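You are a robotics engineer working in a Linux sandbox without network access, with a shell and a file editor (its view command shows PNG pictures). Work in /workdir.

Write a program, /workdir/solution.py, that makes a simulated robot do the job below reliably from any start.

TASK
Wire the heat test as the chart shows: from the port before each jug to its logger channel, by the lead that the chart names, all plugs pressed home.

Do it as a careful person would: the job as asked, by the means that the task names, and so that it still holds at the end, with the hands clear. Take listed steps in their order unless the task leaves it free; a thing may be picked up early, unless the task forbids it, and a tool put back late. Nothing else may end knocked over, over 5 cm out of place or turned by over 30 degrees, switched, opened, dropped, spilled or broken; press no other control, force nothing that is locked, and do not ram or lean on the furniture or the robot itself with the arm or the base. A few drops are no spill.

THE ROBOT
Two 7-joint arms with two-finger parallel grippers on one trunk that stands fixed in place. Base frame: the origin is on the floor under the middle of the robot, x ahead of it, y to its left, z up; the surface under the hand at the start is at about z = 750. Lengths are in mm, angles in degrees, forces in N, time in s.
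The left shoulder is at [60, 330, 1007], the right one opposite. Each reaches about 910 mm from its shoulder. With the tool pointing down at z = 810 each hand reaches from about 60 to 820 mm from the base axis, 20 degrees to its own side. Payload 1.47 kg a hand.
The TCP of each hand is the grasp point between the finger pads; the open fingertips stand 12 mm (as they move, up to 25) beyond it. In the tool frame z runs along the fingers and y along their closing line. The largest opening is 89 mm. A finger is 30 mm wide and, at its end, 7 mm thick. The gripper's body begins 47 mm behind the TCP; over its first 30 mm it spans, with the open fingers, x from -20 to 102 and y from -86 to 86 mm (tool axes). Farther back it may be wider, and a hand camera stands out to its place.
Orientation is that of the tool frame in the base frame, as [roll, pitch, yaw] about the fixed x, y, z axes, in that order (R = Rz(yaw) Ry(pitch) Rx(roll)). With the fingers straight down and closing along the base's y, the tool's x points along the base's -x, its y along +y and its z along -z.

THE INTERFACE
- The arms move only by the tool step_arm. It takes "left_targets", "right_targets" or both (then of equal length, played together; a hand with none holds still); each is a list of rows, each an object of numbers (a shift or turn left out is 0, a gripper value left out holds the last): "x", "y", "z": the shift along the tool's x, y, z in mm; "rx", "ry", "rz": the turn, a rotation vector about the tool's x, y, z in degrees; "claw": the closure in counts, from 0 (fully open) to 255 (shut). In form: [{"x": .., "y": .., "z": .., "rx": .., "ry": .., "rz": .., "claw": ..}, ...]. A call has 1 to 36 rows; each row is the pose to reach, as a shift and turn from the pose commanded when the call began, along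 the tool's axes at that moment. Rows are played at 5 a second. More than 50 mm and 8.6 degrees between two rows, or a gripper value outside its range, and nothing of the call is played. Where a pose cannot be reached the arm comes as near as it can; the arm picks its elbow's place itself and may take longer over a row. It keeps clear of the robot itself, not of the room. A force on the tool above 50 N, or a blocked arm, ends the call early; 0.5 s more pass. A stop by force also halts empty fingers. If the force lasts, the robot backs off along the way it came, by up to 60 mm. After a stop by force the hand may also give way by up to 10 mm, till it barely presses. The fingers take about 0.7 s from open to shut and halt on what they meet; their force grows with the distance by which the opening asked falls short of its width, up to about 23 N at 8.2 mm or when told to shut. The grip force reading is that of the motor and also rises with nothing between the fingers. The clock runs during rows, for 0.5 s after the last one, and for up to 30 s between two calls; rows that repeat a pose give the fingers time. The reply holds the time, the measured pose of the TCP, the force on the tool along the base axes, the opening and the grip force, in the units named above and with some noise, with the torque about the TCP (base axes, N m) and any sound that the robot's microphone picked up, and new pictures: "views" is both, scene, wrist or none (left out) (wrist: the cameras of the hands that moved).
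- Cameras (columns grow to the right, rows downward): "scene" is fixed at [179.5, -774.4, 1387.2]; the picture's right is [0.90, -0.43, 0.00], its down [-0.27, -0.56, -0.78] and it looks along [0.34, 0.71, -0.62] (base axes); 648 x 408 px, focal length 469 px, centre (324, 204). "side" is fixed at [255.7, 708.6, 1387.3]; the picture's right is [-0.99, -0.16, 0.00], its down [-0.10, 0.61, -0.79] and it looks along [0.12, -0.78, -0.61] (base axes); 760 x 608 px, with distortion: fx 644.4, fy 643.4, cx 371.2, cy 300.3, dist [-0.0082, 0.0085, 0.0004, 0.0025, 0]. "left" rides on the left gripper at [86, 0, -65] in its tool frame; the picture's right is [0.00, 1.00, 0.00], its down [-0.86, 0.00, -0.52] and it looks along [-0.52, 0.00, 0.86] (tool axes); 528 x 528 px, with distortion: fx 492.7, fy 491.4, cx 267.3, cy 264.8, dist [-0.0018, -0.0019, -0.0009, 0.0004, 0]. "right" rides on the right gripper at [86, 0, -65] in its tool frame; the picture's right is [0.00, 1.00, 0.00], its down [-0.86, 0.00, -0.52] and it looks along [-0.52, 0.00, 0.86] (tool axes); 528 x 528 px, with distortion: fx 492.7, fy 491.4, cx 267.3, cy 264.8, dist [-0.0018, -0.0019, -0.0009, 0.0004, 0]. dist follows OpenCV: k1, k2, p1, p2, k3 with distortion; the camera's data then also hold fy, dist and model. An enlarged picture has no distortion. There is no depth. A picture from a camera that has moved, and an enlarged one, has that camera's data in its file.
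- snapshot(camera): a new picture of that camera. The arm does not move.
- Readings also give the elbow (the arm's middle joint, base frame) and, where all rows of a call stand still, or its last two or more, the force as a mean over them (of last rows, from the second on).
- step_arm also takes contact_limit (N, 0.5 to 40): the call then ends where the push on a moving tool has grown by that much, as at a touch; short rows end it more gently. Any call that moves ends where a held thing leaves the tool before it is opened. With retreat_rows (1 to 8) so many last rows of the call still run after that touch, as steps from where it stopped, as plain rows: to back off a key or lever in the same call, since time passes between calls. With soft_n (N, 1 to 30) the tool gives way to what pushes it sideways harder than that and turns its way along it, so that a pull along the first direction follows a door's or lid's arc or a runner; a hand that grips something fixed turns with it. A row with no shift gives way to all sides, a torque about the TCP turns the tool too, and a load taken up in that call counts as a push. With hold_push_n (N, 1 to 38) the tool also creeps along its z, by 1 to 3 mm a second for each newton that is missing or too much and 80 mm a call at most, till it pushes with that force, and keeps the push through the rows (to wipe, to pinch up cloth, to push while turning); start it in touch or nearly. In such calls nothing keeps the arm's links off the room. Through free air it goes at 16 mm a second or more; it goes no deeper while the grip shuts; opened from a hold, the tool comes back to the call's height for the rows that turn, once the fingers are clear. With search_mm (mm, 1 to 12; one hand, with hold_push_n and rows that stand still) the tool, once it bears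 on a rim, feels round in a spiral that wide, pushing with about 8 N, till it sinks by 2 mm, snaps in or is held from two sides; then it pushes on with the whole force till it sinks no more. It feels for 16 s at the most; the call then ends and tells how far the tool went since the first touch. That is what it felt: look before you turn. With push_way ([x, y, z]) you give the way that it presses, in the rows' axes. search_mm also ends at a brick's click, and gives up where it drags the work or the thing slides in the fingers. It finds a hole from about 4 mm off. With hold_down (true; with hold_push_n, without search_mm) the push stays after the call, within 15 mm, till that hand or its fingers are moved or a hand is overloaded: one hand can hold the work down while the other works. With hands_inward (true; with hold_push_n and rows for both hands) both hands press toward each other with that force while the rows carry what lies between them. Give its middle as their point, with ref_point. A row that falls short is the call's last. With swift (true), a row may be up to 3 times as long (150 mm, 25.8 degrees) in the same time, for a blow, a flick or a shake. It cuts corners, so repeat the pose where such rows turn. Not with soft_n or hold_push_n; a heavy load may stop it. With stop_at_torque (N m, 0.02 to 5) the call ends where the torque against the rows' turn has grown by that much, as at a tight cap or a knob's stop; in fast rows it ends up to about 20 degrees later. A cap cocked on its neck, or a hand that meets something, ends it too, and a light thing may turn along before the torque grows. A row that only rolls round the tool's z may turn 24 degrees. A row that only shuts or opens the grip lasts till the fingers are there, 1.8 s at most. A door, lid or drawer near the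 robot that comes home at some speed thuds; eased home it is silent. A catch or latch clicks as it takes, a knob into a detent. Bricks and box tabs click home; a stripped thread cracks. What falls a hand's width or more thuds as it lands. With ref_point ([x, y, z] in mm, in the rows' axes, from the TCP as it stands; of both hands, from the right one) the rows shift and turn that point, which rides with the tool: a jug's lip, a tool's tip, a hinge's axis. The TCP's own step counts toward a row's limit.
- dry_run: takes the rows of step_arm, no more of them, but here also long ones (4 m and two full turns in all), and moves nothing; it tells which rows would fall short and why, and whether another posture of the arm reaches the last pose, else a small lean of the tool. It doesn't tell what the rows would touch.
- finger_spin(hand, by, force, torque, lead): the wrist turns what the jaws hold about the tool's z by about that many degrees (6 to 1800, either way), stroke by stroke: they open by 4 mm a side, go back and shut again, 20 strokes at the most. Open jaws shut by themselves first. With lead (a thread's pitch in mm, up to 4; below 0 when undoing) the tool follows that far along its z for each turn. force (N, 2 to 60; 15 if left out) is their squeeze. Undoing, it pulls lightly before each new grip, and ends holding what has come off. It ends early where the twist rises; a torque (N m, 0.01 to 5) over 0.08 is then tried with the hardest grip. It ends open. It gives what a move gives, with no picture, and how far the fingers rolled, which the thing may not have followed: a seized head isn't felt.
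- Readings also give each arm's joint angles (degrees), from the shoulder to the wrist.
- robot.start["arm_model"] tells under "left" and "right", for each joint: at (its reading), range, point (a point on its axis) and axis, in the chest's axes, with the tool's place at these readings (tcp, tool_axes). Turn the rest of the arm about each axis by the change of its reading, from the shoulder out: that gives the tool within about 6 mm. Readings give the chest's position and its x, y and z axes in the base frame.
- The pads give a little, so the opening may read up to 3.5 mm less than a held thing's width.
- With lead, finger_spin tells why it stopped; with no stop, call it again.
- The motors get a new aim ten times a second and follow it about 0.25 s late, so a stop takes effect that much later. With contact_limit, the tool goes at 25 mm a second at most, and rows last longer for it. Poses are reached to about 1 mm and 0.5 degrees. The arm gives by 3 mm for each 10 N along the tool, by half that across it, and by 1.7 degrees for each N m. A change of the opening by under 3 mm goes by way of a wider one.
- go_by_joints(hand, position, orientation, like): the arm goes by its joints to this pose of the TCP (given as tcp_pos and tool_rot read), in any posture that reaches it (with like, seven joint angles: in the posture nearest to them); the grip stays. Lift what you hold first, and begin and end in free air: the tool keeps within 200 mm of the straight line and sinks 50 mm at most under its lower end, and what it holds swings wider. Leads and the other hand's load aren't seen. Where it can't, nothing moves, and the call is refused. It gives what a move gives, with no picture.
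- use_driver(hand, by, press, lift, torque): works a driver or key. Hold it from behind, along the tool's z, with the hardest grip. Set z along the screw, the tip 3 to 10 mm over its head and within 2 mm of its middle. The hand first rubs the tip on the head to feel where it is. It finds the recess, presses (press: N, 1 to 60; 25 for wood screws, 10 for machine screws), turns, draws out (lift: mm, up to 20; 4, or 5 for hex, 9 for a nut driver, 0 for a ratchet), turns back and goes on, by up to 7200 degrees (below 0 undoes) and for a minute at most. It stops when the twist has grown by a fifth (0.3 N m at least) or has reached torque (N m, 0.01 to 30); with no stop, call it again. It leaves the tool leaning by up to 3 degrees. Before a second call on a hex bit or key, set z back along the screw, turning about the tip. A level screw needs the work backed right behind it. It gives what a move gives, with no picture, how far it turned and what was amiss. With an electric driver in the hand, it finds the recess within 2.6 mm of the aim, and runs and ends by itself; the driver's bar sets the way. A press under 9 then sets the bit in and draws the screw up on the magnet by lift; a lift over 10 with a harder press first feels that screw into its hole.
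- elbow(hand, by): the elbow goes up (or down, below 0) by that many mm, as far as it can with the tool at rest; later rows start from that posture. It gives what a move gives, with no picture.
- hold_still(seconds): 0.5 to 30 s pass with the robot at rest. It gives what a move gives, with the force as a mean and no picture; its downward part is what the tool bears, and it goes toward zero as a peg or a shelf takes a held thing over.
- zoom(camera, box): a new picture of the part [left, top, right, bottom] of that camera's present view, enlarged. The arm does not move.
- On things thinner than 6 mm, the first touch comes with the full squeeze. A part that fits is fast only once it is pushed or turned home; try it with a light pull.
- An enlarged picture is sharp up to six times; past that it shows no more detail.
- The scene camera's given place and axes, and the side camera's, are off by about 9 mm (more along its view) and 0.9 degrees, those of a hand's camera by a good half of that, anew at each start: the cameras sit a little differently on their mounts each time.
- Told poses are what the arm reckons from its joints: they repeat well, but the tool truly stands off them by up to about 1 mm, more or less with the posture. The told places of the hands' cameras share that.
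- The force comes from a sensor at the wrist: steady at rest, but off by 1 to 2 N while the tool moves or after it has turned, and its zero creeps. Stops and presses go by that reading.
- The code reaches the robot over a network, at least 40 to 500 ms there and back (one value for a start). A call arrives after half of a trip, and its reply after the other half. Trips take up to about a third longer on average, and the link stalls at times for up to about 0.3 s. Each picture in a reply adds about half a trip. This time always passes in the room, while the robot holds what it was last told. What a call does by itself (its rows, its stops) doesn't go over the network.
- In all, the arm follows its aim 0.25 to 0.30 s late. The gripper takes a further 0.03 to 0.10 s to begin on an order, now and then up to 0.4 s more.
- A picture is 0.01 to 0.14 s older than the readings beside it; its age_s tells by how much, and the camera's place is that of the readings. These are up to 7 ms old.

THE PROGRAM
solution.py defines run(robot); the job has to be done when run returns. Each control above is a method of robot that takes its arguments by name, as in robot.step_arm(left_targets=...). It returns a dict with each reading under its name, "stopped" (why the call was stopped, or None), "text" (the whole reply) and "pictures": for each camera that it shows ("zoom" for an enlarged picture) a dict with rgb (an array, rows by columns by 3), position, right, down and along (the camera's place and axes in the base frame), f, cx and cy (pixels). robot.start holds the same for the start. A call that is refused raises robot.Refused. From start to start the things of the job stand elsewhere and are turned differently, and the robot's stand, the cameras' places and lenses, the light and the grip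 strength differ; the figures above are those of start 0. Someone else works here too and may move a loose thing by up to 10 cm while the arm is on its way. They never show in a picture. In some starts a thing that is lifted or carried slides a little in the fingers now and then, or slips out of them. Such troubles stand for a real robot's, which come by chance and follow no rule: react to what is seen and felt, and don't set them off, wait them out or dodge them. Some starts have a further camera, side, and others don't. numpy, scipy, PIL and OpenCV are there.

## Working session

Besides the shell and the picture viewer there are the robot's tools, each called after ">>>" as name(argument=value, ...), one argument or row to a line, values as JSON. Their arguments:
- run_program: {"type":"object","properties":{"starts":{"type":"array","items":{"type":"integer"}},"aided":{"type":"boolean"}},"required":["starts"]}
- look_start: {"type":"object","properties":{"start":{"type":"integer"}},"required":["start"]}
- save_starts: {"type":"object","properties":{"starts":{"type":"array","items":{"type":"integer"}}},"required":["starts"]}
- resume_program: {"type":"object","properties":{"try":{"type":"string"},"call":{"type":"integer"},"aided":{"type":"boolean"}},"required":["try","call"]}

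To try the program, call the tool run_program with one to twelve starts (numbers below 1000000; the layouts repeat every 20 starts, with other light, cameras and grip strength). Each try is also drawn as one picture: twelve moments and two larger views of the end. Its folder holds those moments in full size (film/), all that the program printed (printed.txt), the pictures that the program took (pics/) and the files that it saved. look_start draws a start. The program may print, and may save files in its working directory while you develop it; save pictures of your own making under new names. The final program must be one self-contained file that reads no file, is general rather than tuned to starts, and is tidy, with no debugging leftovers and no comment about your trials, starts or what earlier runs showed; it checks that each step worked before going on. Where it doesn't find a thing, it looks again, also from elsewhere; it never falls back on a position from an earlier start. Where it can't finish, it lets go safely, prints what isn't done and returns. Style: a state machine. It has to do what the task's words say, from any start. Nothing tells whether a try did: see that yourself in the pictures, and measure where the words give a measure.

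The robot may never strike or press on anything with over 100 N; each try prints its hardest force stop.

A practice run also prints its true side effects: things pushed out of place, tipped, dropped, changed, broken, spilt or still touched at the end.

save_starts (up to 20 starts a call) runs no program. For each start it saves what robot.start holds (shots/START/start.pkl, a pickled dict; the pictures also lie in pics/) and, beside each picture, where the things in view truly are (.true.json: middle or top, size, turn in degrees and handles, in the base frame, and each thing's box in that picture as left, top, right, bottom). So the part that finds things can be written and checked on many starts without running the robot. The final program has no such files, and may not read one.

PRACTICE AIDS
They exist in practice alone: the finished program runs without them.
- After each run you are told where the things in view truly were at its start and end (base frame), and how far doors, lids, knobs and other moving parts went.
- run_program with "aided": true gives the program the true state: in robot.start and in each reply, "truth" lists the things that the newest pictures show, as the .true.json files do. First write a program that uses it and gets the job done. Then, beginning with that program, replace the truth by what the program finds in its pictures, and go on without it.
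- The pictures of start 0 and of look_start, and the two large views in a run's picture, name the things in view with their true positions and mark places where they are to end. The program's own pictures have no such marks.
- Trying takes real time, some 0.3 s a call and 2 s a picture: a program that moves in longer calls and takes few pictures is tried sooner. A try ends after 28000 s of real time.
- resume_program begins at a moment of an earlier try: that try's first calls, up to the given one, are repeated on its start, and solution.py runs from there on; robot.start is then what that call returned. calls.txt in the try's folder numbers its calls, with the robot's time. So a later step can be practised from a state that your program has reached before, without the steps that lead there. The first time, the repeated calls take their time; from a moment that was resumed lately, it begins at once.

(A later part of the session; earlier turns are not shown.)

View /workdir/v/scene0.png

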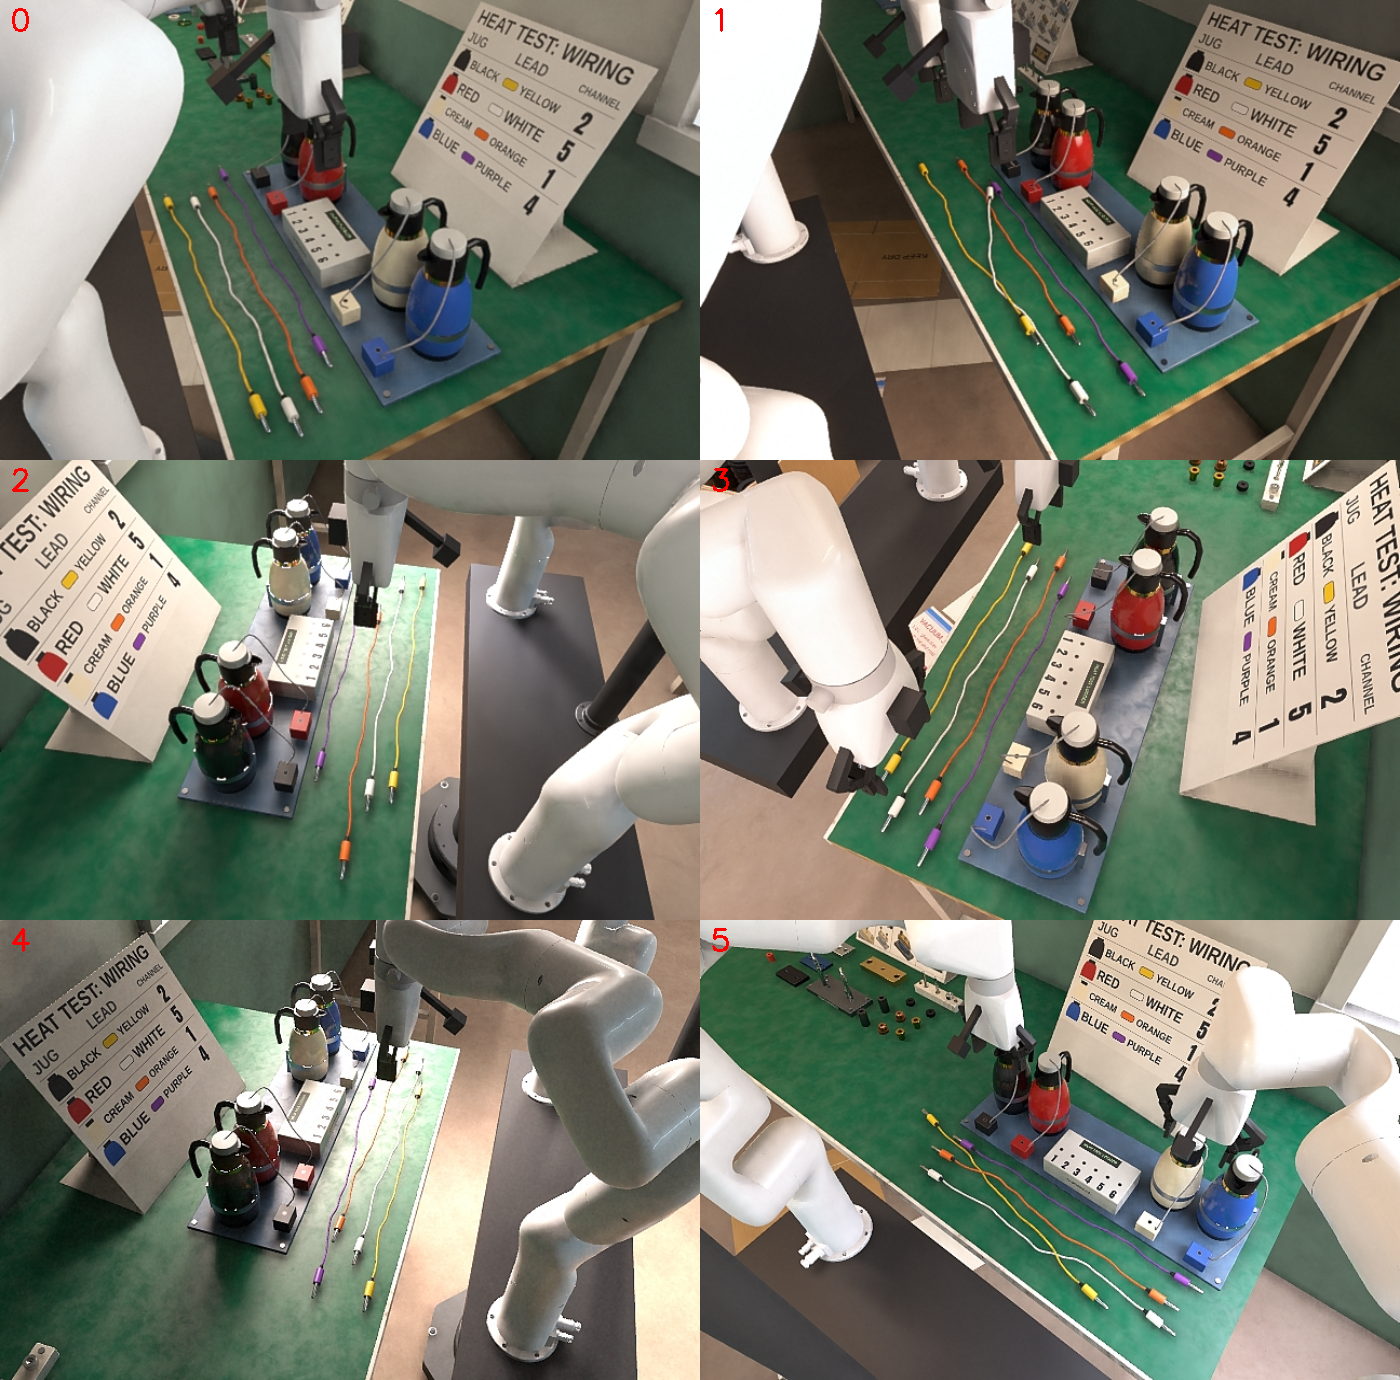

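View /workdir/v/scene1.png

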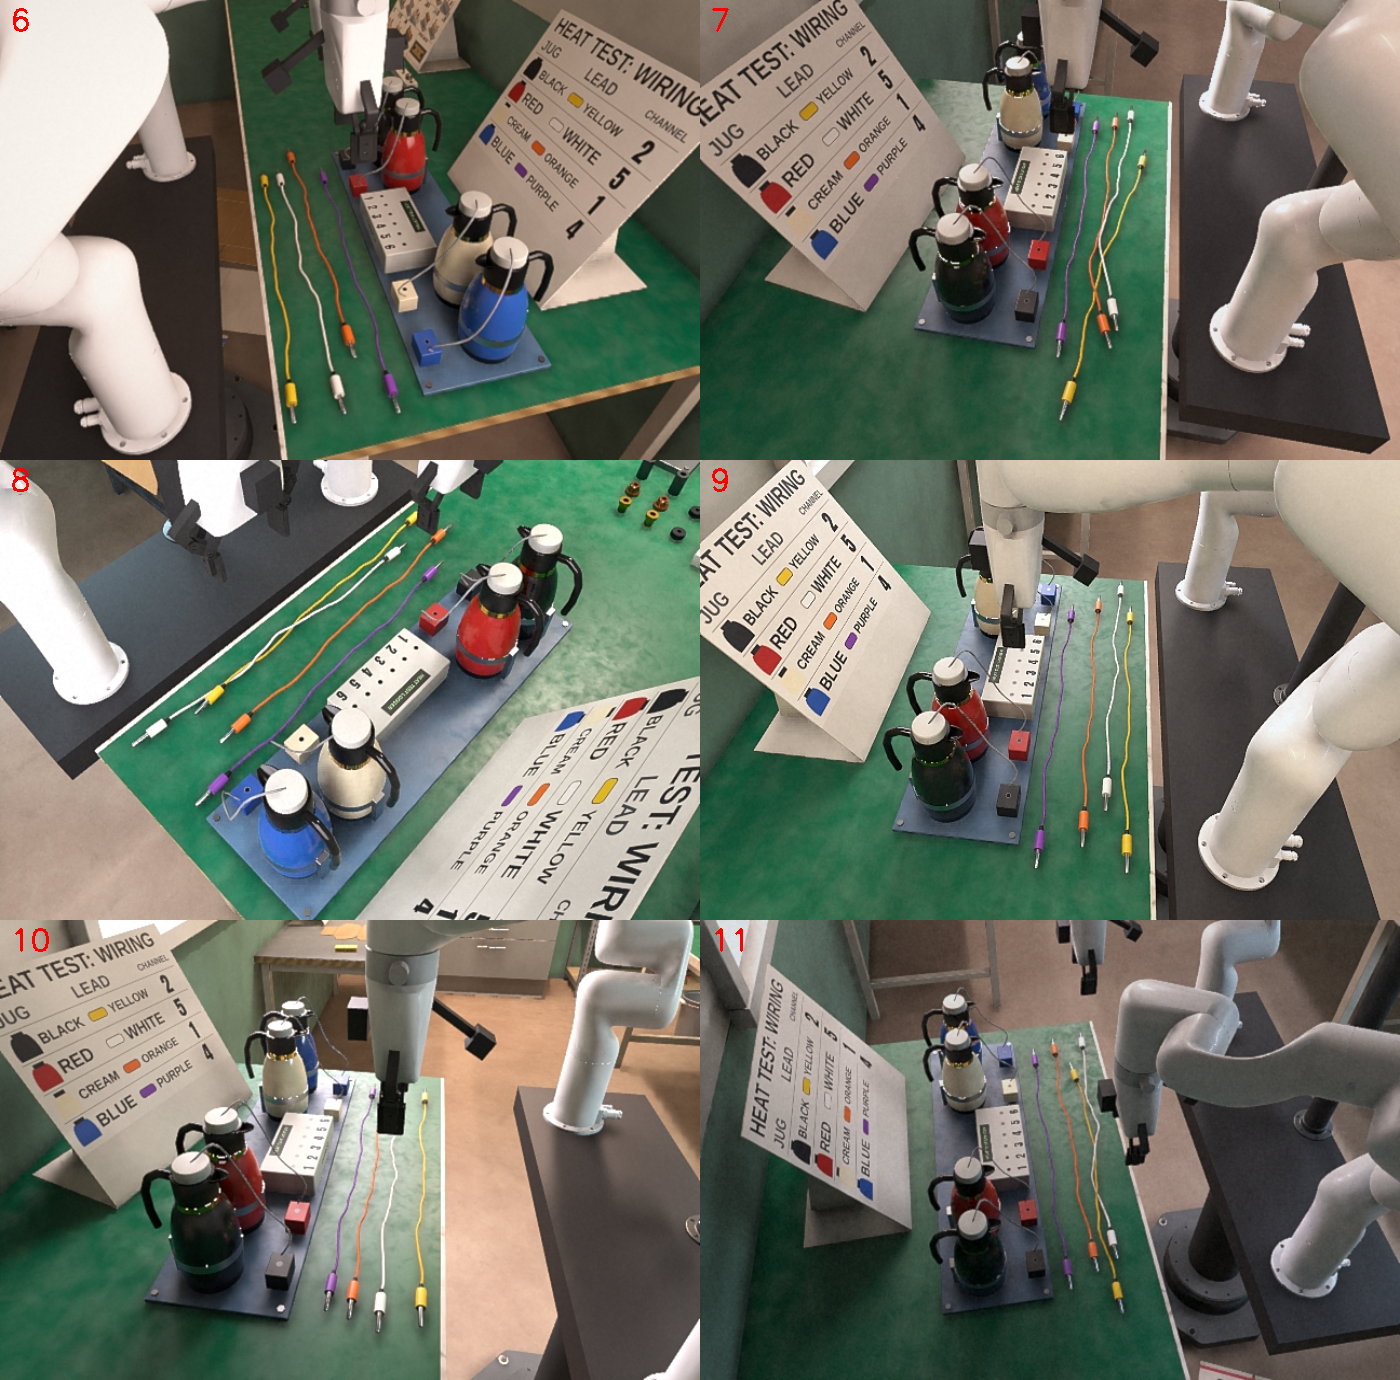

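View /workdir/v/scene2.png

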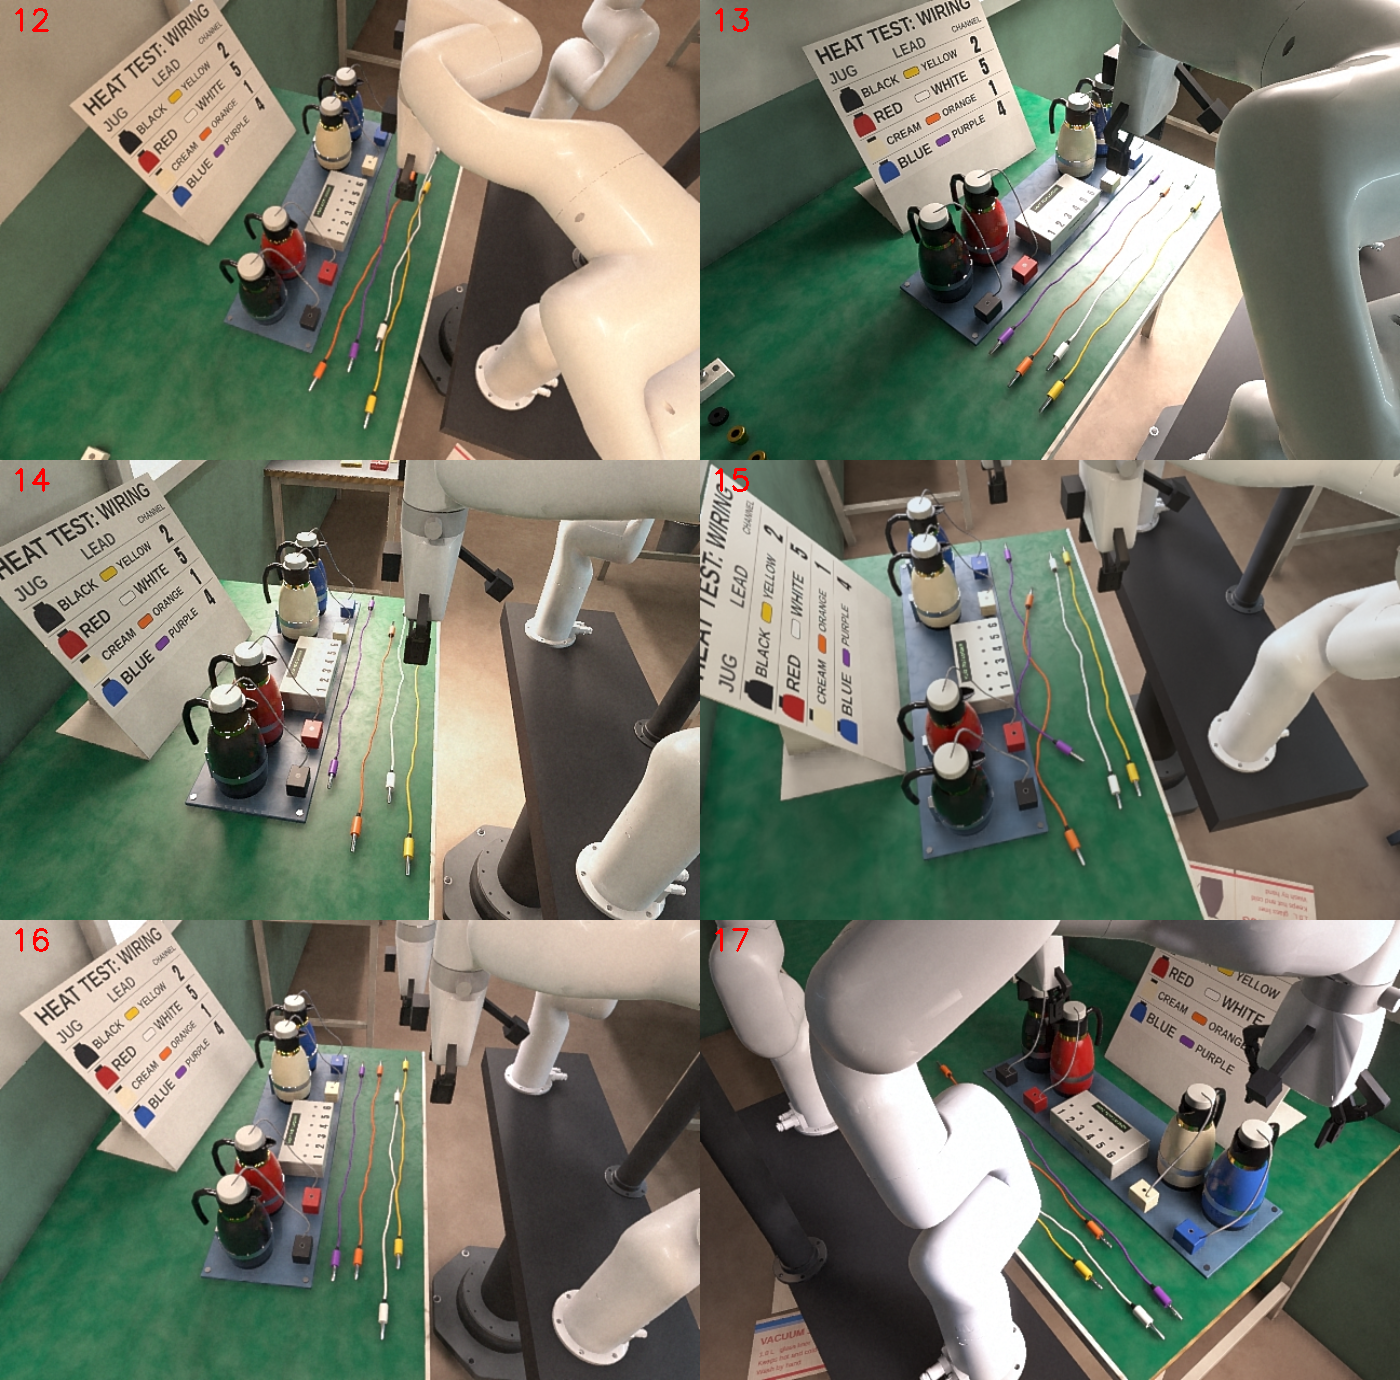

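```bash
cd /workdir; python3 -c "
import json,glob
for i in range(20):
    d={}
    for f in glob.glob(f'shots/{i}/pics/*.true.json'):
        for t in json.load(open(f))['things']:
            d[(t['name'],tuple(t['centre']))]=t
    print(i, set(k[0] for k in d if 'plug' not in k[0] and 'lead' not in k[0]))
    print('   ',' | '.join('%s %d,%d,%d y%d t%d'%(k[0][0],*k[1],t['yaw'],t['tilt']) for k,t in sorted(d.items()) if 'plug' in k[0] and k[1][1]>-80))
    print('   ',' | '.join('%s %d,%d,%d y%d t%d'%(k[0][0],*k[1],t['yaw'],t['tilt']) for k,t in sorted(d.items()) if 'plug' in k[0] and k[1][1]<=-80))
"
python3 -c "
import pickle,numpy as np,cv2
ims=[]
for i in (1,3,5,12,13,17):
    s=pickle.load(open(f'shots/{i}/start.pkl','rb'))
    im=np.hstack([cv2.resize(s['pictures'][c]['rgb'][:,:,::-1],(380,380),interpolation=cv2.INTER_AREA) for c in ('right','left')])
    cv2.putText(im,str(i),(10,30),0,1,(0,0,255),2)
    ims.append(im)
cv2.imwrite(f'v/hand.png',np.vstack([np.hstack(ims[j:j+2]) for j in (0,2,4)]))
"
```

```text
0 set()
    o 330,223,757 y1 t90 | p 371,286,757 y1 t90 | w 286,204,757 y1 t90 | y 233,228,757 y3 t90
    o 330,-347,757 y179 t90 | p 374,-284,757 y180 t90 | w 292,-366,757 y-180 t90 | y 254,-342,757 y-178 t90
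1 set()
    o 497,401,757 y-2 t90 | p 533,274,757 y177 t90 | w 515,263,757 y157 t90 | y 407,432,757 y178 t90
    o 476,-169,757 y177 t90 | p 513,-295,757 y-2 t90 | w 429,-286,757 y1 t90 | y 416,-136,758 y-5 t88
2 set()
    o 361,368,757 y3 t90 | p 438,213,757 y0 t90 | w 338,251,757 y1 t90 | y 298,228,757 y-1 t90
    o 383,-201,757 y-178 t90 | p 431,-357,757 y179 t90 | w 338,-319,757 y180 t90 | y 287,-342,757 y178 t90
3 {'wiring chart'}
    o 438,182,757 y-1 t90 | p 472,112,757 y0 t90 | w 391,136,757 y0 t90 | y 352,198,757 y-1 t90
    o 426,-388,757 y178 t90 | p 463,-458,757 y179 t90 | w 383,-434,757 y179 t90 | y 338,-372,757 y178 t90
4 set()
    o 435,235,757 y0 t90 | p 436,359,757 y5 t90 | w 383,272,757 y0 t90 | y 339,358,757 y3 t90
    o 428,-335,757 y179 t90 | p 482,-209,757 y-176 t90 | w 381,-298,757 y179 t90 | y 366,-211,757 y-178 t90
5 {'wiring chart'}
    o 324,289,757 y5 t90 | p 375,270,757 y2 t90 | w 271,272,757 y3 t90 | y 381,387,757 y-11 t90
    o 331,-278,757 y180 t90 | p 388,-300,757 y-179 t90 | w 291,-293,757 y175 t90 | y 259,-169,757 y172 t90
6 set()
    o 359,279,757 y2 t90 | p 422,176,757 y0 t90 | w 321,193,757 y2 t90 | y 285,196,757 y-1 t90
    o 378,-290,757 y-179 t90 | p 419,-394,757 y179 t90 | w 341,-377,757 y-179 t90 | y 270,-374,757 y178 t90
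7 set()
    o 302,367,758 y-150 t89 | p 373,396,757 y1 t90 | w 290,333,757 y15 t90 | y 259,-70,757 y172 t90 | y 347,493,757 y-9 t90
    o 332,-197,757 y0 t90 | p 377,-174,757 y180 t90 | w 297,-231,757 y-180 t90
8 {'wiring chart'}
    o 307,338,757 y3 t90 | p 357,247,757 y3 t90 | w 271,238,757 y-2 t90 | y 236,342,757 y4 t90
    o 334,-232,757 y-178 t90 | p 386,-322,757 y-178 t90 | w 240,-330,757 y176 t90 | y 262,-227,758 y-10 t89
9 set()
    o 311,328,757 y1 t90 | p 380,370,757 y0 t90 | w 276,262,757 y-1 t90 | y 240,361,757 y0 t90
    o 316,-242,757 y180 t90 | p 378,-200,757 y179 t90 | w 263,-308,757 y178 t90 | y 239,-209,757 y179 t90
10 set()
    o 480,223,757 y1 t90 | p 513,215,757 y1 t90 | w 438,237,757 y1 t90 | y 381,220,757 y1 t90
    o 480,-347,757 y179 t90 | p 514,-355,757 y180 t90 | w 447,-332,757 y-180 t90 | y 391,-350,757 y-180 t90
11 set()
    o 470,248,757 y0 t90 | p 527,276,757 y-1 t90 | w 427,228,757 y0 t90 | y 440,337,757 y179 t90
    o 461,-322,757 y179 t90 | p 516,-294,757 y178 t90 | w 387,-336,757 y175 t90 | y 427,-232,757 y7 t90
12 set()
    o 435,456,757 y-8 t90 | p 378,396,757 y3 t90 | w 333,338,757 y0 t90 | y 313,483,757 y-179 t90
    o 371,-110,757 y174 t90 | p 418,-171,757 y-176 t90 | w 326,-229,757 y177 t90 | y 326,-85,758 y-15 t89
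13 set()
    o 416,358,757 y1 t90 | p 481,333,757 y-1 t90 | w 381,296,757 y1 t90 | y 346,359,757 y0 t90
    o 424,-212,757 y-180 t90 | p 465,-237,757 y178 t90 | w 388,-274,757 y-180 t90 | y 342,-211,757 y179 t90
14 set()
    o 477,325,757 y0 t90 | p 536,215,757 y0 t90 | w 429,226,757 y2 t90 | y 389,348,757 y1 t90
    o 467,-245,757 y178 t90 | p 533,-355,757 y179 t90 | w 439,-344,757 y-180 t90 | y 391,-221,757 y180 t90
15 {'wiring chart'}
    o 425,452,757 y-169 t90 | p 395,285,757 y35 t89 | w 331,376,757 y-1 t90 | y 291,362,757 y-1 t90
    o 391,-94,758 y-31 t88 | p 416,-246,757 y179 t90 | w 315,-194,757 y178 t90 | y 278,-208,757 y178 t90
16 set()
    o 482,262,757 y-1 t90 | p 525,269,757 y0 t90 | w 427,362,757 y0 t90 | y 404,233,757 y0 t90
    o 471,-308,757 y178 t90 | p 521,-301,757 y179 t90 | w 420,-208,757 y179 t90 | y 401,-337,757 y179 t90
17 {'wiring chart'}
    o 344,284,757 y-1 t90 | p 372,122,757 y-4 t90 | w 289,120,757 y0 t90 | y 241,237,757 y3 t90
    o 329,-286,757 y178 t90 | p 329,-446,757 y175 t90 | w 283,-450,757 y179 t90 | y 262,-332,757 y-178 t90
18 set()
    o 434,161,757 y-7 t90 | p 479,255,757 y-3 t90 | w 384,260,757 y179 t90 | y 321,293,757 y1 t90
    o 361,-404,757 y172 t90 | p 447,-314,757 y176 t90 | w 471,-286,758 y33 t87 | y 327,-277,757 y-180 t90
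19 set()
    o 422,280,757 y-1 t90 | p 479,317,757 y0 t90 | w 341,250,757 y-161 t90 | y 389,390,757 y-3 t90
    o 407,-290,757 y178 t90 | p 471,-253,757 y179 t90 | w 373,-316,757 y-1 t90 | y 347,-178,757 y175 t90
```

View /workdir/v/hand.png

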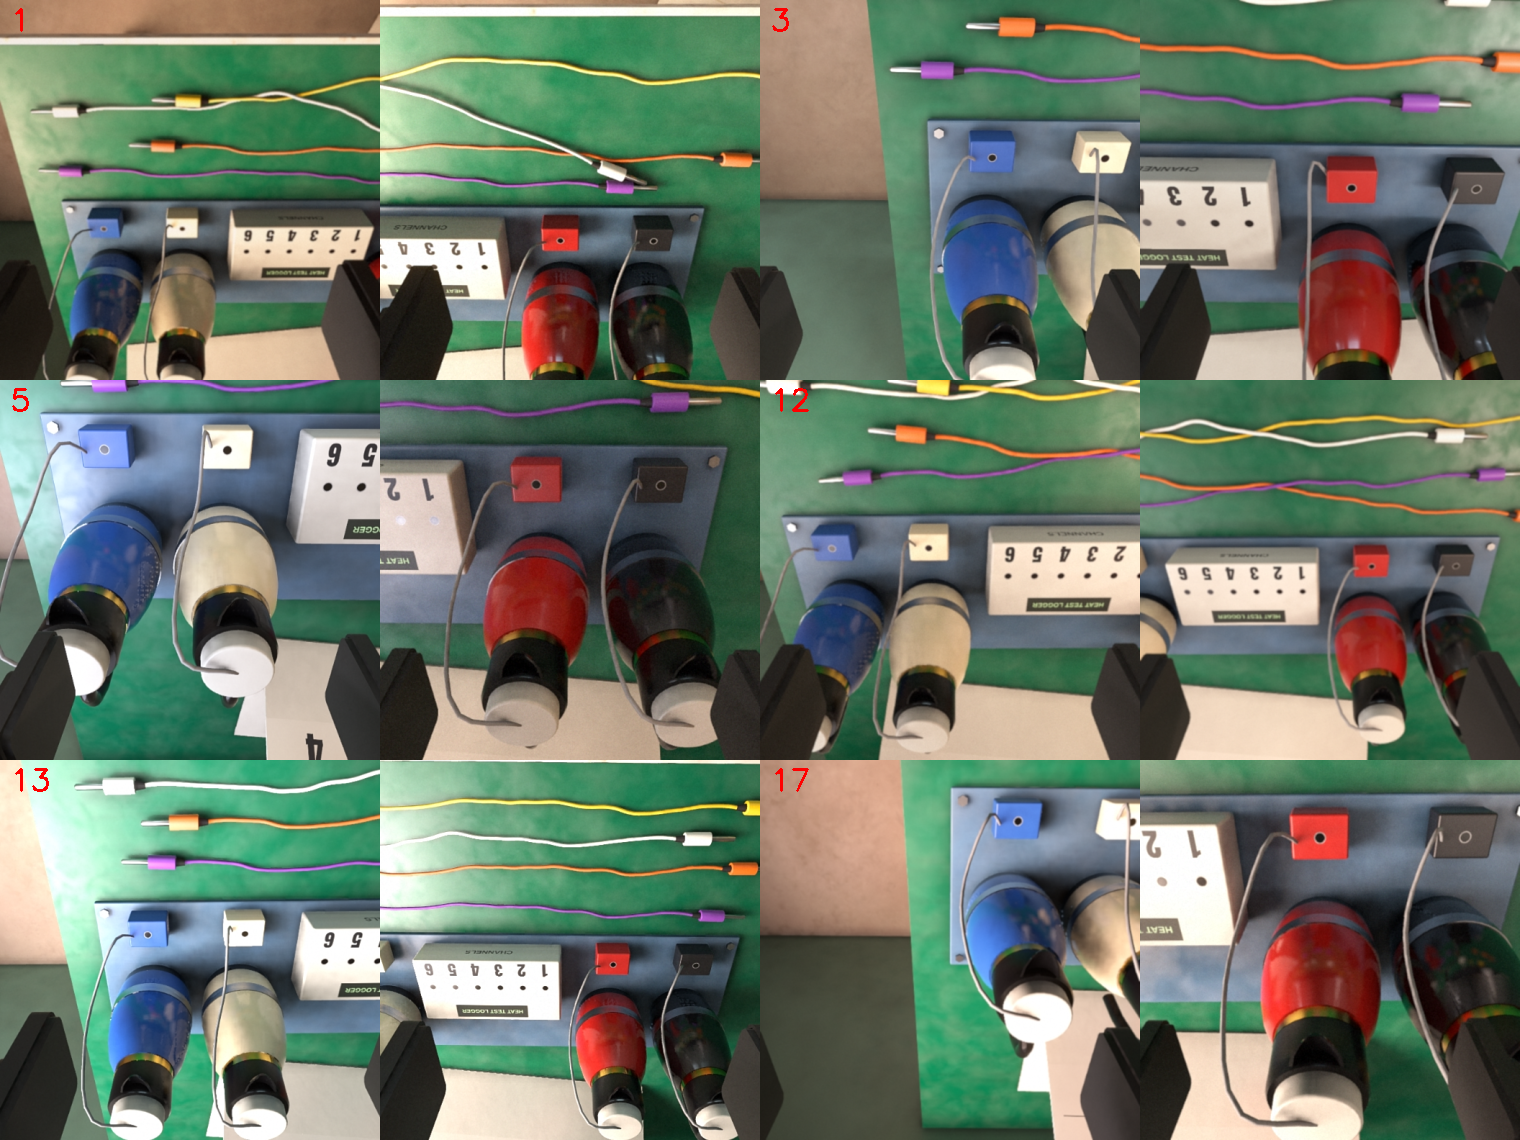

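```bash
cd /workdir; mkdir -p dev; cat > dev/base.py <<'EOF'
import pickle, time
import numpy as np, cv2
from scipy.spatial.transform import Rotation as Rot

def unit(v):
    v=np.asarray(v,float); return v/np.linalg.norm(v)
DOWN=np.diag([-1.,1.,-1.])
def rz(a): return Rot.from_euler('z',a,degrees=True).as_matrix()
def ry(a): return Rot.from_euler('y',a,degrees=True).as_matrix()
def rx(a): return Rot.from_euler('x',a,degrees=True).as_matrix()

class R:
    def __init__(s,robot):
        s.robot=robot; s.last=robot.start; s.log=[]
    def pose(s,h):
        return np.array(s.last[h+'_tcp_pos'],float), Rot.from_euler('xyz',s.last[h+'_tool_rot'],degrees=True).as_matrix()
    def take(s,r,tag=None):
        if 'left_tcp_pos' in r: s.last=r
        if r.get('pictures'): s.log.append((tag,r,{k:v for k,v in s.last.items() if k!='pictures'}))
        if r.get('stopped'): print('STOPPED',r['stopped'])
        return r
    def move(s,h,p,Rm=None,claw=None,step=40,turn=8,hold=0,tag=None,**kw):
        p0,R0=s.pose(h)
        if Rm is None: Rm=R0
        d=R0.T@(np.array(p,float)-p0); w=Rot.from_matrix(R0.T@Rm).as_rotvec(degrees=True)
        n=max(1,int(np.ceil(max(np.linalg.norm(d)/step,np.linalg.norm(w)/turn))))
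        rows=[]
        for i in list(range(1,n+1))+[n]*hold:
            row=dict(zip(('x','y','z','rx','ry','rz'),map(float,np.r_[d,w]*i/n)))
            if claw is not None: row['claw']=claw
            rows.append(row)
        return s.take(s.robot.step_arm(**{h+'_targets':rows},**kw),tag)
    def claw(s,h,c,**kw):
        return s.take(s.robot.step_arm(**{h+'_targets':[{'claw':c}]},**kw))
    def snap(s,c,tag=None): return s.take(s.robot.snapshot(camera=c),tag)
    def zoom(s,c,box,tag=None): return s.take(s.robot.zoom(camera=c,box=box),tag)
    def save(s): pickle.dump(s.log,open('log.pkl','wb'))
EOF
cat > dev/e1.py <<'EOF'
def run(robot):
    r=R(robot); t0=time.time()
    r.move('right',[300,-420,1100],DOWN)
    tgt=np.array([470,-25,790.])
    for h in ('left','right'):
        sg=1 if h=='left' else -1
        for (tilt,yaw,dist,off) in [(0,0,420,0),(20,0,420,0),(20,0,380,130),(20,0,380,-130),(0,30,300,0),(0,-25,300,0),(-20,0,330,0),(10,0,230,0),(0,0,300,190*sg)]:
            Rm=rz(yaw)@ry(tilt)@DOWN
            cam=tgt+[0,off,0]-Rm@np.array([-.5177,0,.8556])*dist
            p=cam-Rm@np.array([86,0,-65.])
            rep=r.move(h,p,Rm,hold=1)
            r.snap(h,'survey')
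            print(h,p.round(1),rep[h+'_tcp_pos'],rep[h+'_joint angles'],rep['time'],time.time()-t0)
        z=r.zoom(h,[200,200,330,330],'zoom'); print(z['text'],{k:v for k,v in z['pictures']['zoom'].items() if k!='rgb'},z['pictures']['zoom']['rgb'].shape)
        r.move(h,[300,420*sg,1100],DOWN)
    print(rep['text'])
    h='left'
    for c in (0,100,160,190,210,255):
        r.move(h,[400,450,790],DOWN)
        rep=r.claw(h,c); r.snap(h,'claw')
        rep=r.move(h,[400,450,750],DOWN,step=1.5,contact_limit=3)
        print(c,rep['left_width'],rep['left_tcp_pos'],rep['left_contact_force'],rep['left_finger_force'],rep['time'],time.time()-t0)
    print(rep['text'])
    r.move(h,[400,450,900],DOWN)
    r.move(h,[330,150,950],DOWN,claw=210)
    # side view of the left hand
    zt=unit([0,.8556,-.5177]); xt=unit([0,-.5177,-.8556]); Rm=np.c_[xt,np.cross(zt,xt),zt]
    Rm=rx(-10)@Rm
    print(robot.go_by_joints(hand='right',position=[300,-130,1100],orientation=list(Rot.from_matrix(Rm).as_euler('xyz',degrees=True)))['text'])
    r.snap('right','sideview')
    r.save()
EOF
cat dev/base.py dev/e1.py > solution.py
```

```text
(no output)
```

>>> run_program(
  starts=[0],
  aided=true,
)

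```text
start 0: the program ran to its end; ended at 110 s after 69 calls; force stops 0; side effects: none; picture: runs/002_start0/film.png
truly, at the start (base frame, mm): yellow lead middle [246.0, -57.0, 753.0]; yellow plug middle [233.0, 228.0, 757.0], turned 3.0 degrees; yellow plug middle [254.0, -342.0, 757.0], turned -178.0 degrees; white lead middle [291.0, -81.0, 753.0]; white plug middle [286.0, 204.0, 757.0], turned 1.0 degrees; white plug middle [292.0, -366.0, 757.0], turned -180.0 degrees; orange lead middle [332.0, -62.0, 753.0]; orange plug middle [330.0, 223.0, 757.0], turned 1.0 degrees; orange plug middle [330.0, -347.0, 757.0], turned 179.0 degrees; purple lead middle [375.0, 1.0, 753.0]; purple plug middle [371.0, 286.0, 757.0], turned 1.0 degrees; purple plug middle [374.0, -284.0, 757.0], turned 180.0 degrees
truly, at the end (base frame, mm): yellow lead middle [246.0, -57.0, 753.0]; yellow plug middle [233.0, 228.0, 757.0], turned 3.0 degrees; yellow plug middle [254.0, -342.0, 757.0], turned -178.0 degrees; white lead middle [291.0, -81.0, 753.0]; white plug middle [286.0, 204.0, 757.0], turned 1.0 degrees; white plug middle [292.0, -366.0, 757.0], turned -180.0 degrees; orange lead middle [332.0, -62.0, 753.0]; orange plug middle [330.0, 223.0, 757.0], turned 1.0 degrees; orange plug middle [330.0, -347.0, 757.0], turned 179.0 degrees; purple lead middle [375.0, 1.0, 753.0]; purple plug middle [371.0, 286.0, 757.0], turned 1.0 degrees; purple plug middle [374.0, -284.0, 757.0], turned 180.0 degrees
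 commanded pose now lies on the row's line, as far along as the tool got
160 32.9 [400.2, 449.8, 774.8] [0.1, 0.1, 0.2] 0.0 79.6 55.93367958068848
STOPPED stopped in row 12 (left hand): the force on the tool changed by as much as was asked; the commanded pose now lies on the row's line, as far along as the tool got
190 22.8 [399.9, 450.3, 775.3] [-0.1, -0.1, 0.6] 0.0 85.9 59.92783546447754
STOPPED stopped in row 12 (left hand): the force on the tool changed by as much as was asked; the commanded pose now lies on the row's line, as far along as the tool got
210 16.1 [400.1, 450.2, 775.5] [-0.2, -0.1, 0.0] 0.1 92.1 64.05338740348816
STOPPED stopped in row 13 (left hand): the force on the tool changed by as much as was asked; the commanded pose now lies on the row's line, as far along as the tool got
255 0.0 [400.0, 450.1, 774.6] [-0.1, 0.0, 0.4] 18.9 98.6 68.1609673500061
time: 98.6
left_tcp_pos: [400.0, 450.1, 774.6]
left_tool_rot: [-179.9, -0.2, -179.9]
left_contact_force: [-0.1, 0.0, 0.4]
left_ft_torque: [0.0, -0.01, 0.0]
left_width: 0.0
left_finger_force: 18.9
left_joint angles: [72.2, -40.4, -97.0, 146.4, -60.8, 47.4, -156.3]
left_elbow: [50.1, 531.1, 1226.0]
right_tcp_pos: [300.3, -420.0, 1100.5]
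right_tool_rot: [-179.8, 0.0, 179.9]
right_contact_force: [0.1, 0.3, 0.1]
right_ft_torque: [-0.04, 0.02, 0.0]
right_width: 88.8
right_finger_force: 0.1
right_joint angles: [46.7, -59.8, -33.1, 127.9, -29.5, 105.3, -159.7]
right_elbow: [-76.8, -518.1, 1193.0]
left joints allow a turn about the tool's z of: [20.0, -360.0]
chest position: [-0.1, -0.1, 1007.2]
chest axes: [[1.0, 0.0, 0.0], [0.0, 1.0, 0.0], [0.0, 0.0, 1.0]]
stopped in row 13 (left hand): the force on the tool changed by as much as was asked; the commanded pose now lies on the row's line, as far along as the tool got
time: 108.8
left_tcp_pos: [328.9, 150.3, 949.7]
left_tool_rot: [-179.9, 0.1, -179.9]
left_contact_force: [0.2, 0.1, 0.0]
left_ft_torque: [-0.02, 0.02, 0.0]
left_width: 16.1
left_finger_force: 0.0
left_joint angles: [73.5, -34.6, -35.3, 145.4, -21.1, 65.4, -127.5]
left_elbow: [52.1, 463.9, 1273.0]
right_tcp_pos: [300.0, -129.6, 1099.8]
right_tool_rot: [179.8, 48.9, -90.1]
right_contact_force: [2.6, 3.7, 0.8]
right_ft_torque: [-0.46, 0.27, 0.28]
right_width: 88.8
right_finger_force: 0.1
right_joint angles: [-18.6, -50.5, 14.2, 145.6, 58.8, 94.2, 78.6]
right_elbow: [-119.0, -256.0, 1233.1]
chest position: [-0.1, -0.1, 1007.2]
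chest axes: [[1.0, 0.0, 0.0], [0.0, 1.0, 0.0], [0.0, 0.0, 1.0]]
```

```bash
cd /workdir; ls runs/002_start0 runs/002_start0/pics | head -40; head -32 runs/002_start0/printed.txt | cut -c1-700; cat > dev/mont.py <<'EOF'
import sys,cv2,numpy as np,os
def mont(files,out,cols=3,size=500):
    ims=[]
    for f in files:
        im=cv2.imread(f) if isinstance(f,str) else f
        s=size/max(im.shape[:2]); im=cv2.resize(im,None,fx=s,fy=s,interpolation=cv2.INTER_AREA if s<1 else cv2.INTER_CUBIC)
        if isinstance(f,str): cv2.putText(im,os.path.basename(f)[:-4],(4,14),0,.5,(0,0,255),1)
        ims.append(im)
    h=max(i.shape[0] for i in ims); w=max(i.shape[1] for i in ims)
    ims=[np.pad(i,((0,h-i.shape[0]),(0,w-i.shape[1]),(0,0))) for i in ims]
    while len(ims)%cols: ims.append(ims[0]*0)
    cv2.imwrite(out,np.vstack([np.hstack(ims[j:j+cols]) for j in range(0,len(ims),cols)]))
if __name__=='__main__':
    mont(sys.argv[3:],'/workdir/v/m.png',int(sys.argv[1]),int(sys.argv[2]))
EOF
```

```text
runs/002_start0:
calls.txt
film
film.png
log.pkl
pics
printed.txt
solution.py

runs/002_start0/pics:
000_left.json
000_left.png
000_right.json
000_right.png
000_scene.json
000_scene.png
000_side.json
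000_side.png
003_left.json
003_left.png
006_left.json
006_left.png
008_left.json
008_left.png
011_left.json
011_left.png
013_left.json
013_left.png
016_left.json
016_left.png
018_left.json
018_left.png
020_left.json
020_left.png
023_left.json
023_left.png
024_zoom.json
024_zoom.png
028_right.json
028_right.png
left [ 338.6  -25.  1084.4] [337.7, -24.9, 1084.0] [56.7, -5.4, -4.5, 103.7, -0.5, 81.7, -127.6] 3.9 2.831928253173828
left [ 447.2  -25.  1111.6] [448.0, -25.2, 1111.1] [41.8, 30.2, -10.1, 51.3, 17.5, 115.3, -142.5] 6.1 4.669639587402344
left [ 454.9  105.  1072.3] [454.6, 104.8, 1072.9] [36.1, 11.7, -12.9, 84.0, 10.5, 103.2, -156.3] 8.6 6.558043003082275
left [ 454.9 -155.  1072.3] [454.7, -95.8, 1072.6] [41.8, 52.1, -5.6, 20.5, 19.4, 122.1, -133.9] 11.4 8.820684671401978
left [410.  -59.7 981.7] [409.2, -59.4, 981.7] [55.7, 9.7, -8.3, 102.8, 1.7, 67.6, -103.3] 14.2 10.868834257125854
left [407.2   4.3 981.7] [407.9, 4.8, 981.6] [49.9, 0.7, -6.8, 113.7, 0.0, 65.6, -161.6] 17.3 13.251676559448242
left [315.9 -25.  965.2] [315.3, -25.1, 965.4] [53.6, -12.6, 7.5, 134.3, -20.5, 50.2, -107.0] 19.7 15.140180349349976
left [460.3 -25.  925.5] [460.6, -24.7, 925.8] [45.1, 20.5, -7.2, 96.1, 9.0, 71.5, -145.2] 22.2 16.860020399093628
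left [400.7 165.  981.7] [400.7, 164.9, 981.5] [38.3, -18.2, -11.3, 132.7, -3.8, 65.5, -150.7] 25.1 18.921621322631836
4.05 times; it has an f, cx and cy of its own {'position': array([ 314.9,  165.1, 1046.5]), 'right': array([-2.6e-03,  1.0e+00,  2.0e-04]), 'down': array([0.858 , 0.0022, 0.5136]), 'along': array([ 0.5136,  0.0015, -0.858 ]), 'f': 1995.8, 'cx': 273.4, 'cy': 263.1, 'age_s': 0.036} (528, 528, 3)
right [ 338.6  -25.  1084.4] [339.6, -24.8, 1083.1] [80.2, -14.5, -28.3, 111.0, -6.9, 81.9, -126.5] 31.9 23.47663426399231
right [ 447.2  -25.  1111.6] [447.5, -25.5, 1112.4] [60.9, 25.7, -43.3, 63.6, 25.7, 115.1, -155.1] 34.1 25.24699568748474
right [ 454.9  105.  1072.3] [453.4, 94.5, 1073.9] [46.3, 52.5, -29.0, 21.0, 38.1, 124.2, -137.6] 36.7 27.324756383895874
right [ 454.9 -155.  1072.3] [454.5, -155.7, 1071.6] [61.5, 10.2, -46.8, 89.2, 12.6, 103.4, -164.9] 40.0 29.743987321853638
right [410.  -59.7 981.7] [409.1, -58.9, 982.1] [73.3, -7.3, -33.9, 121.2, -4.6, 64.6, -168.8] 42.6 31.70412564277649
right [407.2   4.3 981.7] [407.6, 4.5, 981.2] [72.1, 2.3, -28.7, 112.2, 1.2, 65.9, -112.0] 45.6 33.95554161071777
right [315.9 -25.  965.2] [316.5, -24.9, 965.9] [78.9, -22.6, -19.5, 141.7, -31.4, 53.2, -102.4] 48.3 35.8248016834259
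right [460.3 -25.  925.5] [460.0, -26.5, 924.7] [69.1, 18.4, -38.8, 103.7, 17.5, 71.6, -156.0] 50.8 37.89210247993469
right [ 400.7 -215.   981.7] [400.1, -214.2, 982.3] [65.1, -29.5, -39.9, 135.3, -19.7, 69.3, -143.6] 53.6 39.95981168746948
4.05 times; it has an f, cx and cy of its own {'position': array([ 315.1, -215.8, 1048. ]), 'right': array([0.0012, 1.    , 0.0012]), 'down': array([ 0.8562, -0.0016,  0.5166]), 'along': array([ 5.166e-01,  5.000e-04, -8.562e-01]), 'f': 1995.8, 'cx': 273.4, 'cy': 263.1, 'age_s': 0.052} (528, 528, 3)
time: 53.6
left_tcp_pos: [300.6, 419.7, 1100.4]
left_tool_rot: [179.8, 0.1, 179.8]
left_contact_force: [-0.3, -0.2, 0.2]
left_ft_torque: [0.03, -0.05, 0.0]
left_width: 88.8
left_finger_force: 0.1
left_joint angles: [39.4, -56.2, -31.0, 128.6, -26.2, 102.0, -165.1]
left_elbow: [-92.0, 490.0, 1206.9]
right_tcp_pos: [400.1, -214.2, 982.3]
right_tool_rot: [179.9, 0.0, 179.9]
right_contact_force: [-0.2, 0.0, -0.2]
```

```bash
cd /workdir; grep -E '^(0|100) ' runs/002_start0/printed.txt; ls runs/002_start0/pics/*.png | xargs -n1 basename | tr '\n' ' '; cd runs/002_start0/pics; python3 ../../../dev/mont.py 3 528 006_left.png 008_left.png 020_left.png 024_zoom.png $(ls *_left.png | tail -2 | head -1) $(ls *_right.png | tail -1)
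```

```text
0 88.8 [399.5, 449.8, 762.5] [-0.2, 0.2, 0.6] 0.1 66.4 47.416091203689575
100 54.1 [400.1, 450.1, 772.5] [-0.1, 0.0, 0.3] 0.1 73.3 51.52343940734863
000_left.png 000_right.png 000_scene.png 000_side.png 003_left.png 006_left.png 008_left.png 011_left.png 013_left.png 016_left.png 018_left.png 020_left.png 023_left.png 024_zoom.png 028_right.png 031_right.png 033_right.png 036_right.png 038_right.png 041_right.png 043_right.png 046_right.png 048_right.png 049_zoom.png 054_left.png 059_left.png 064_left.png 069_left.png 074_left.png 079_left.png 086_right.png 
```

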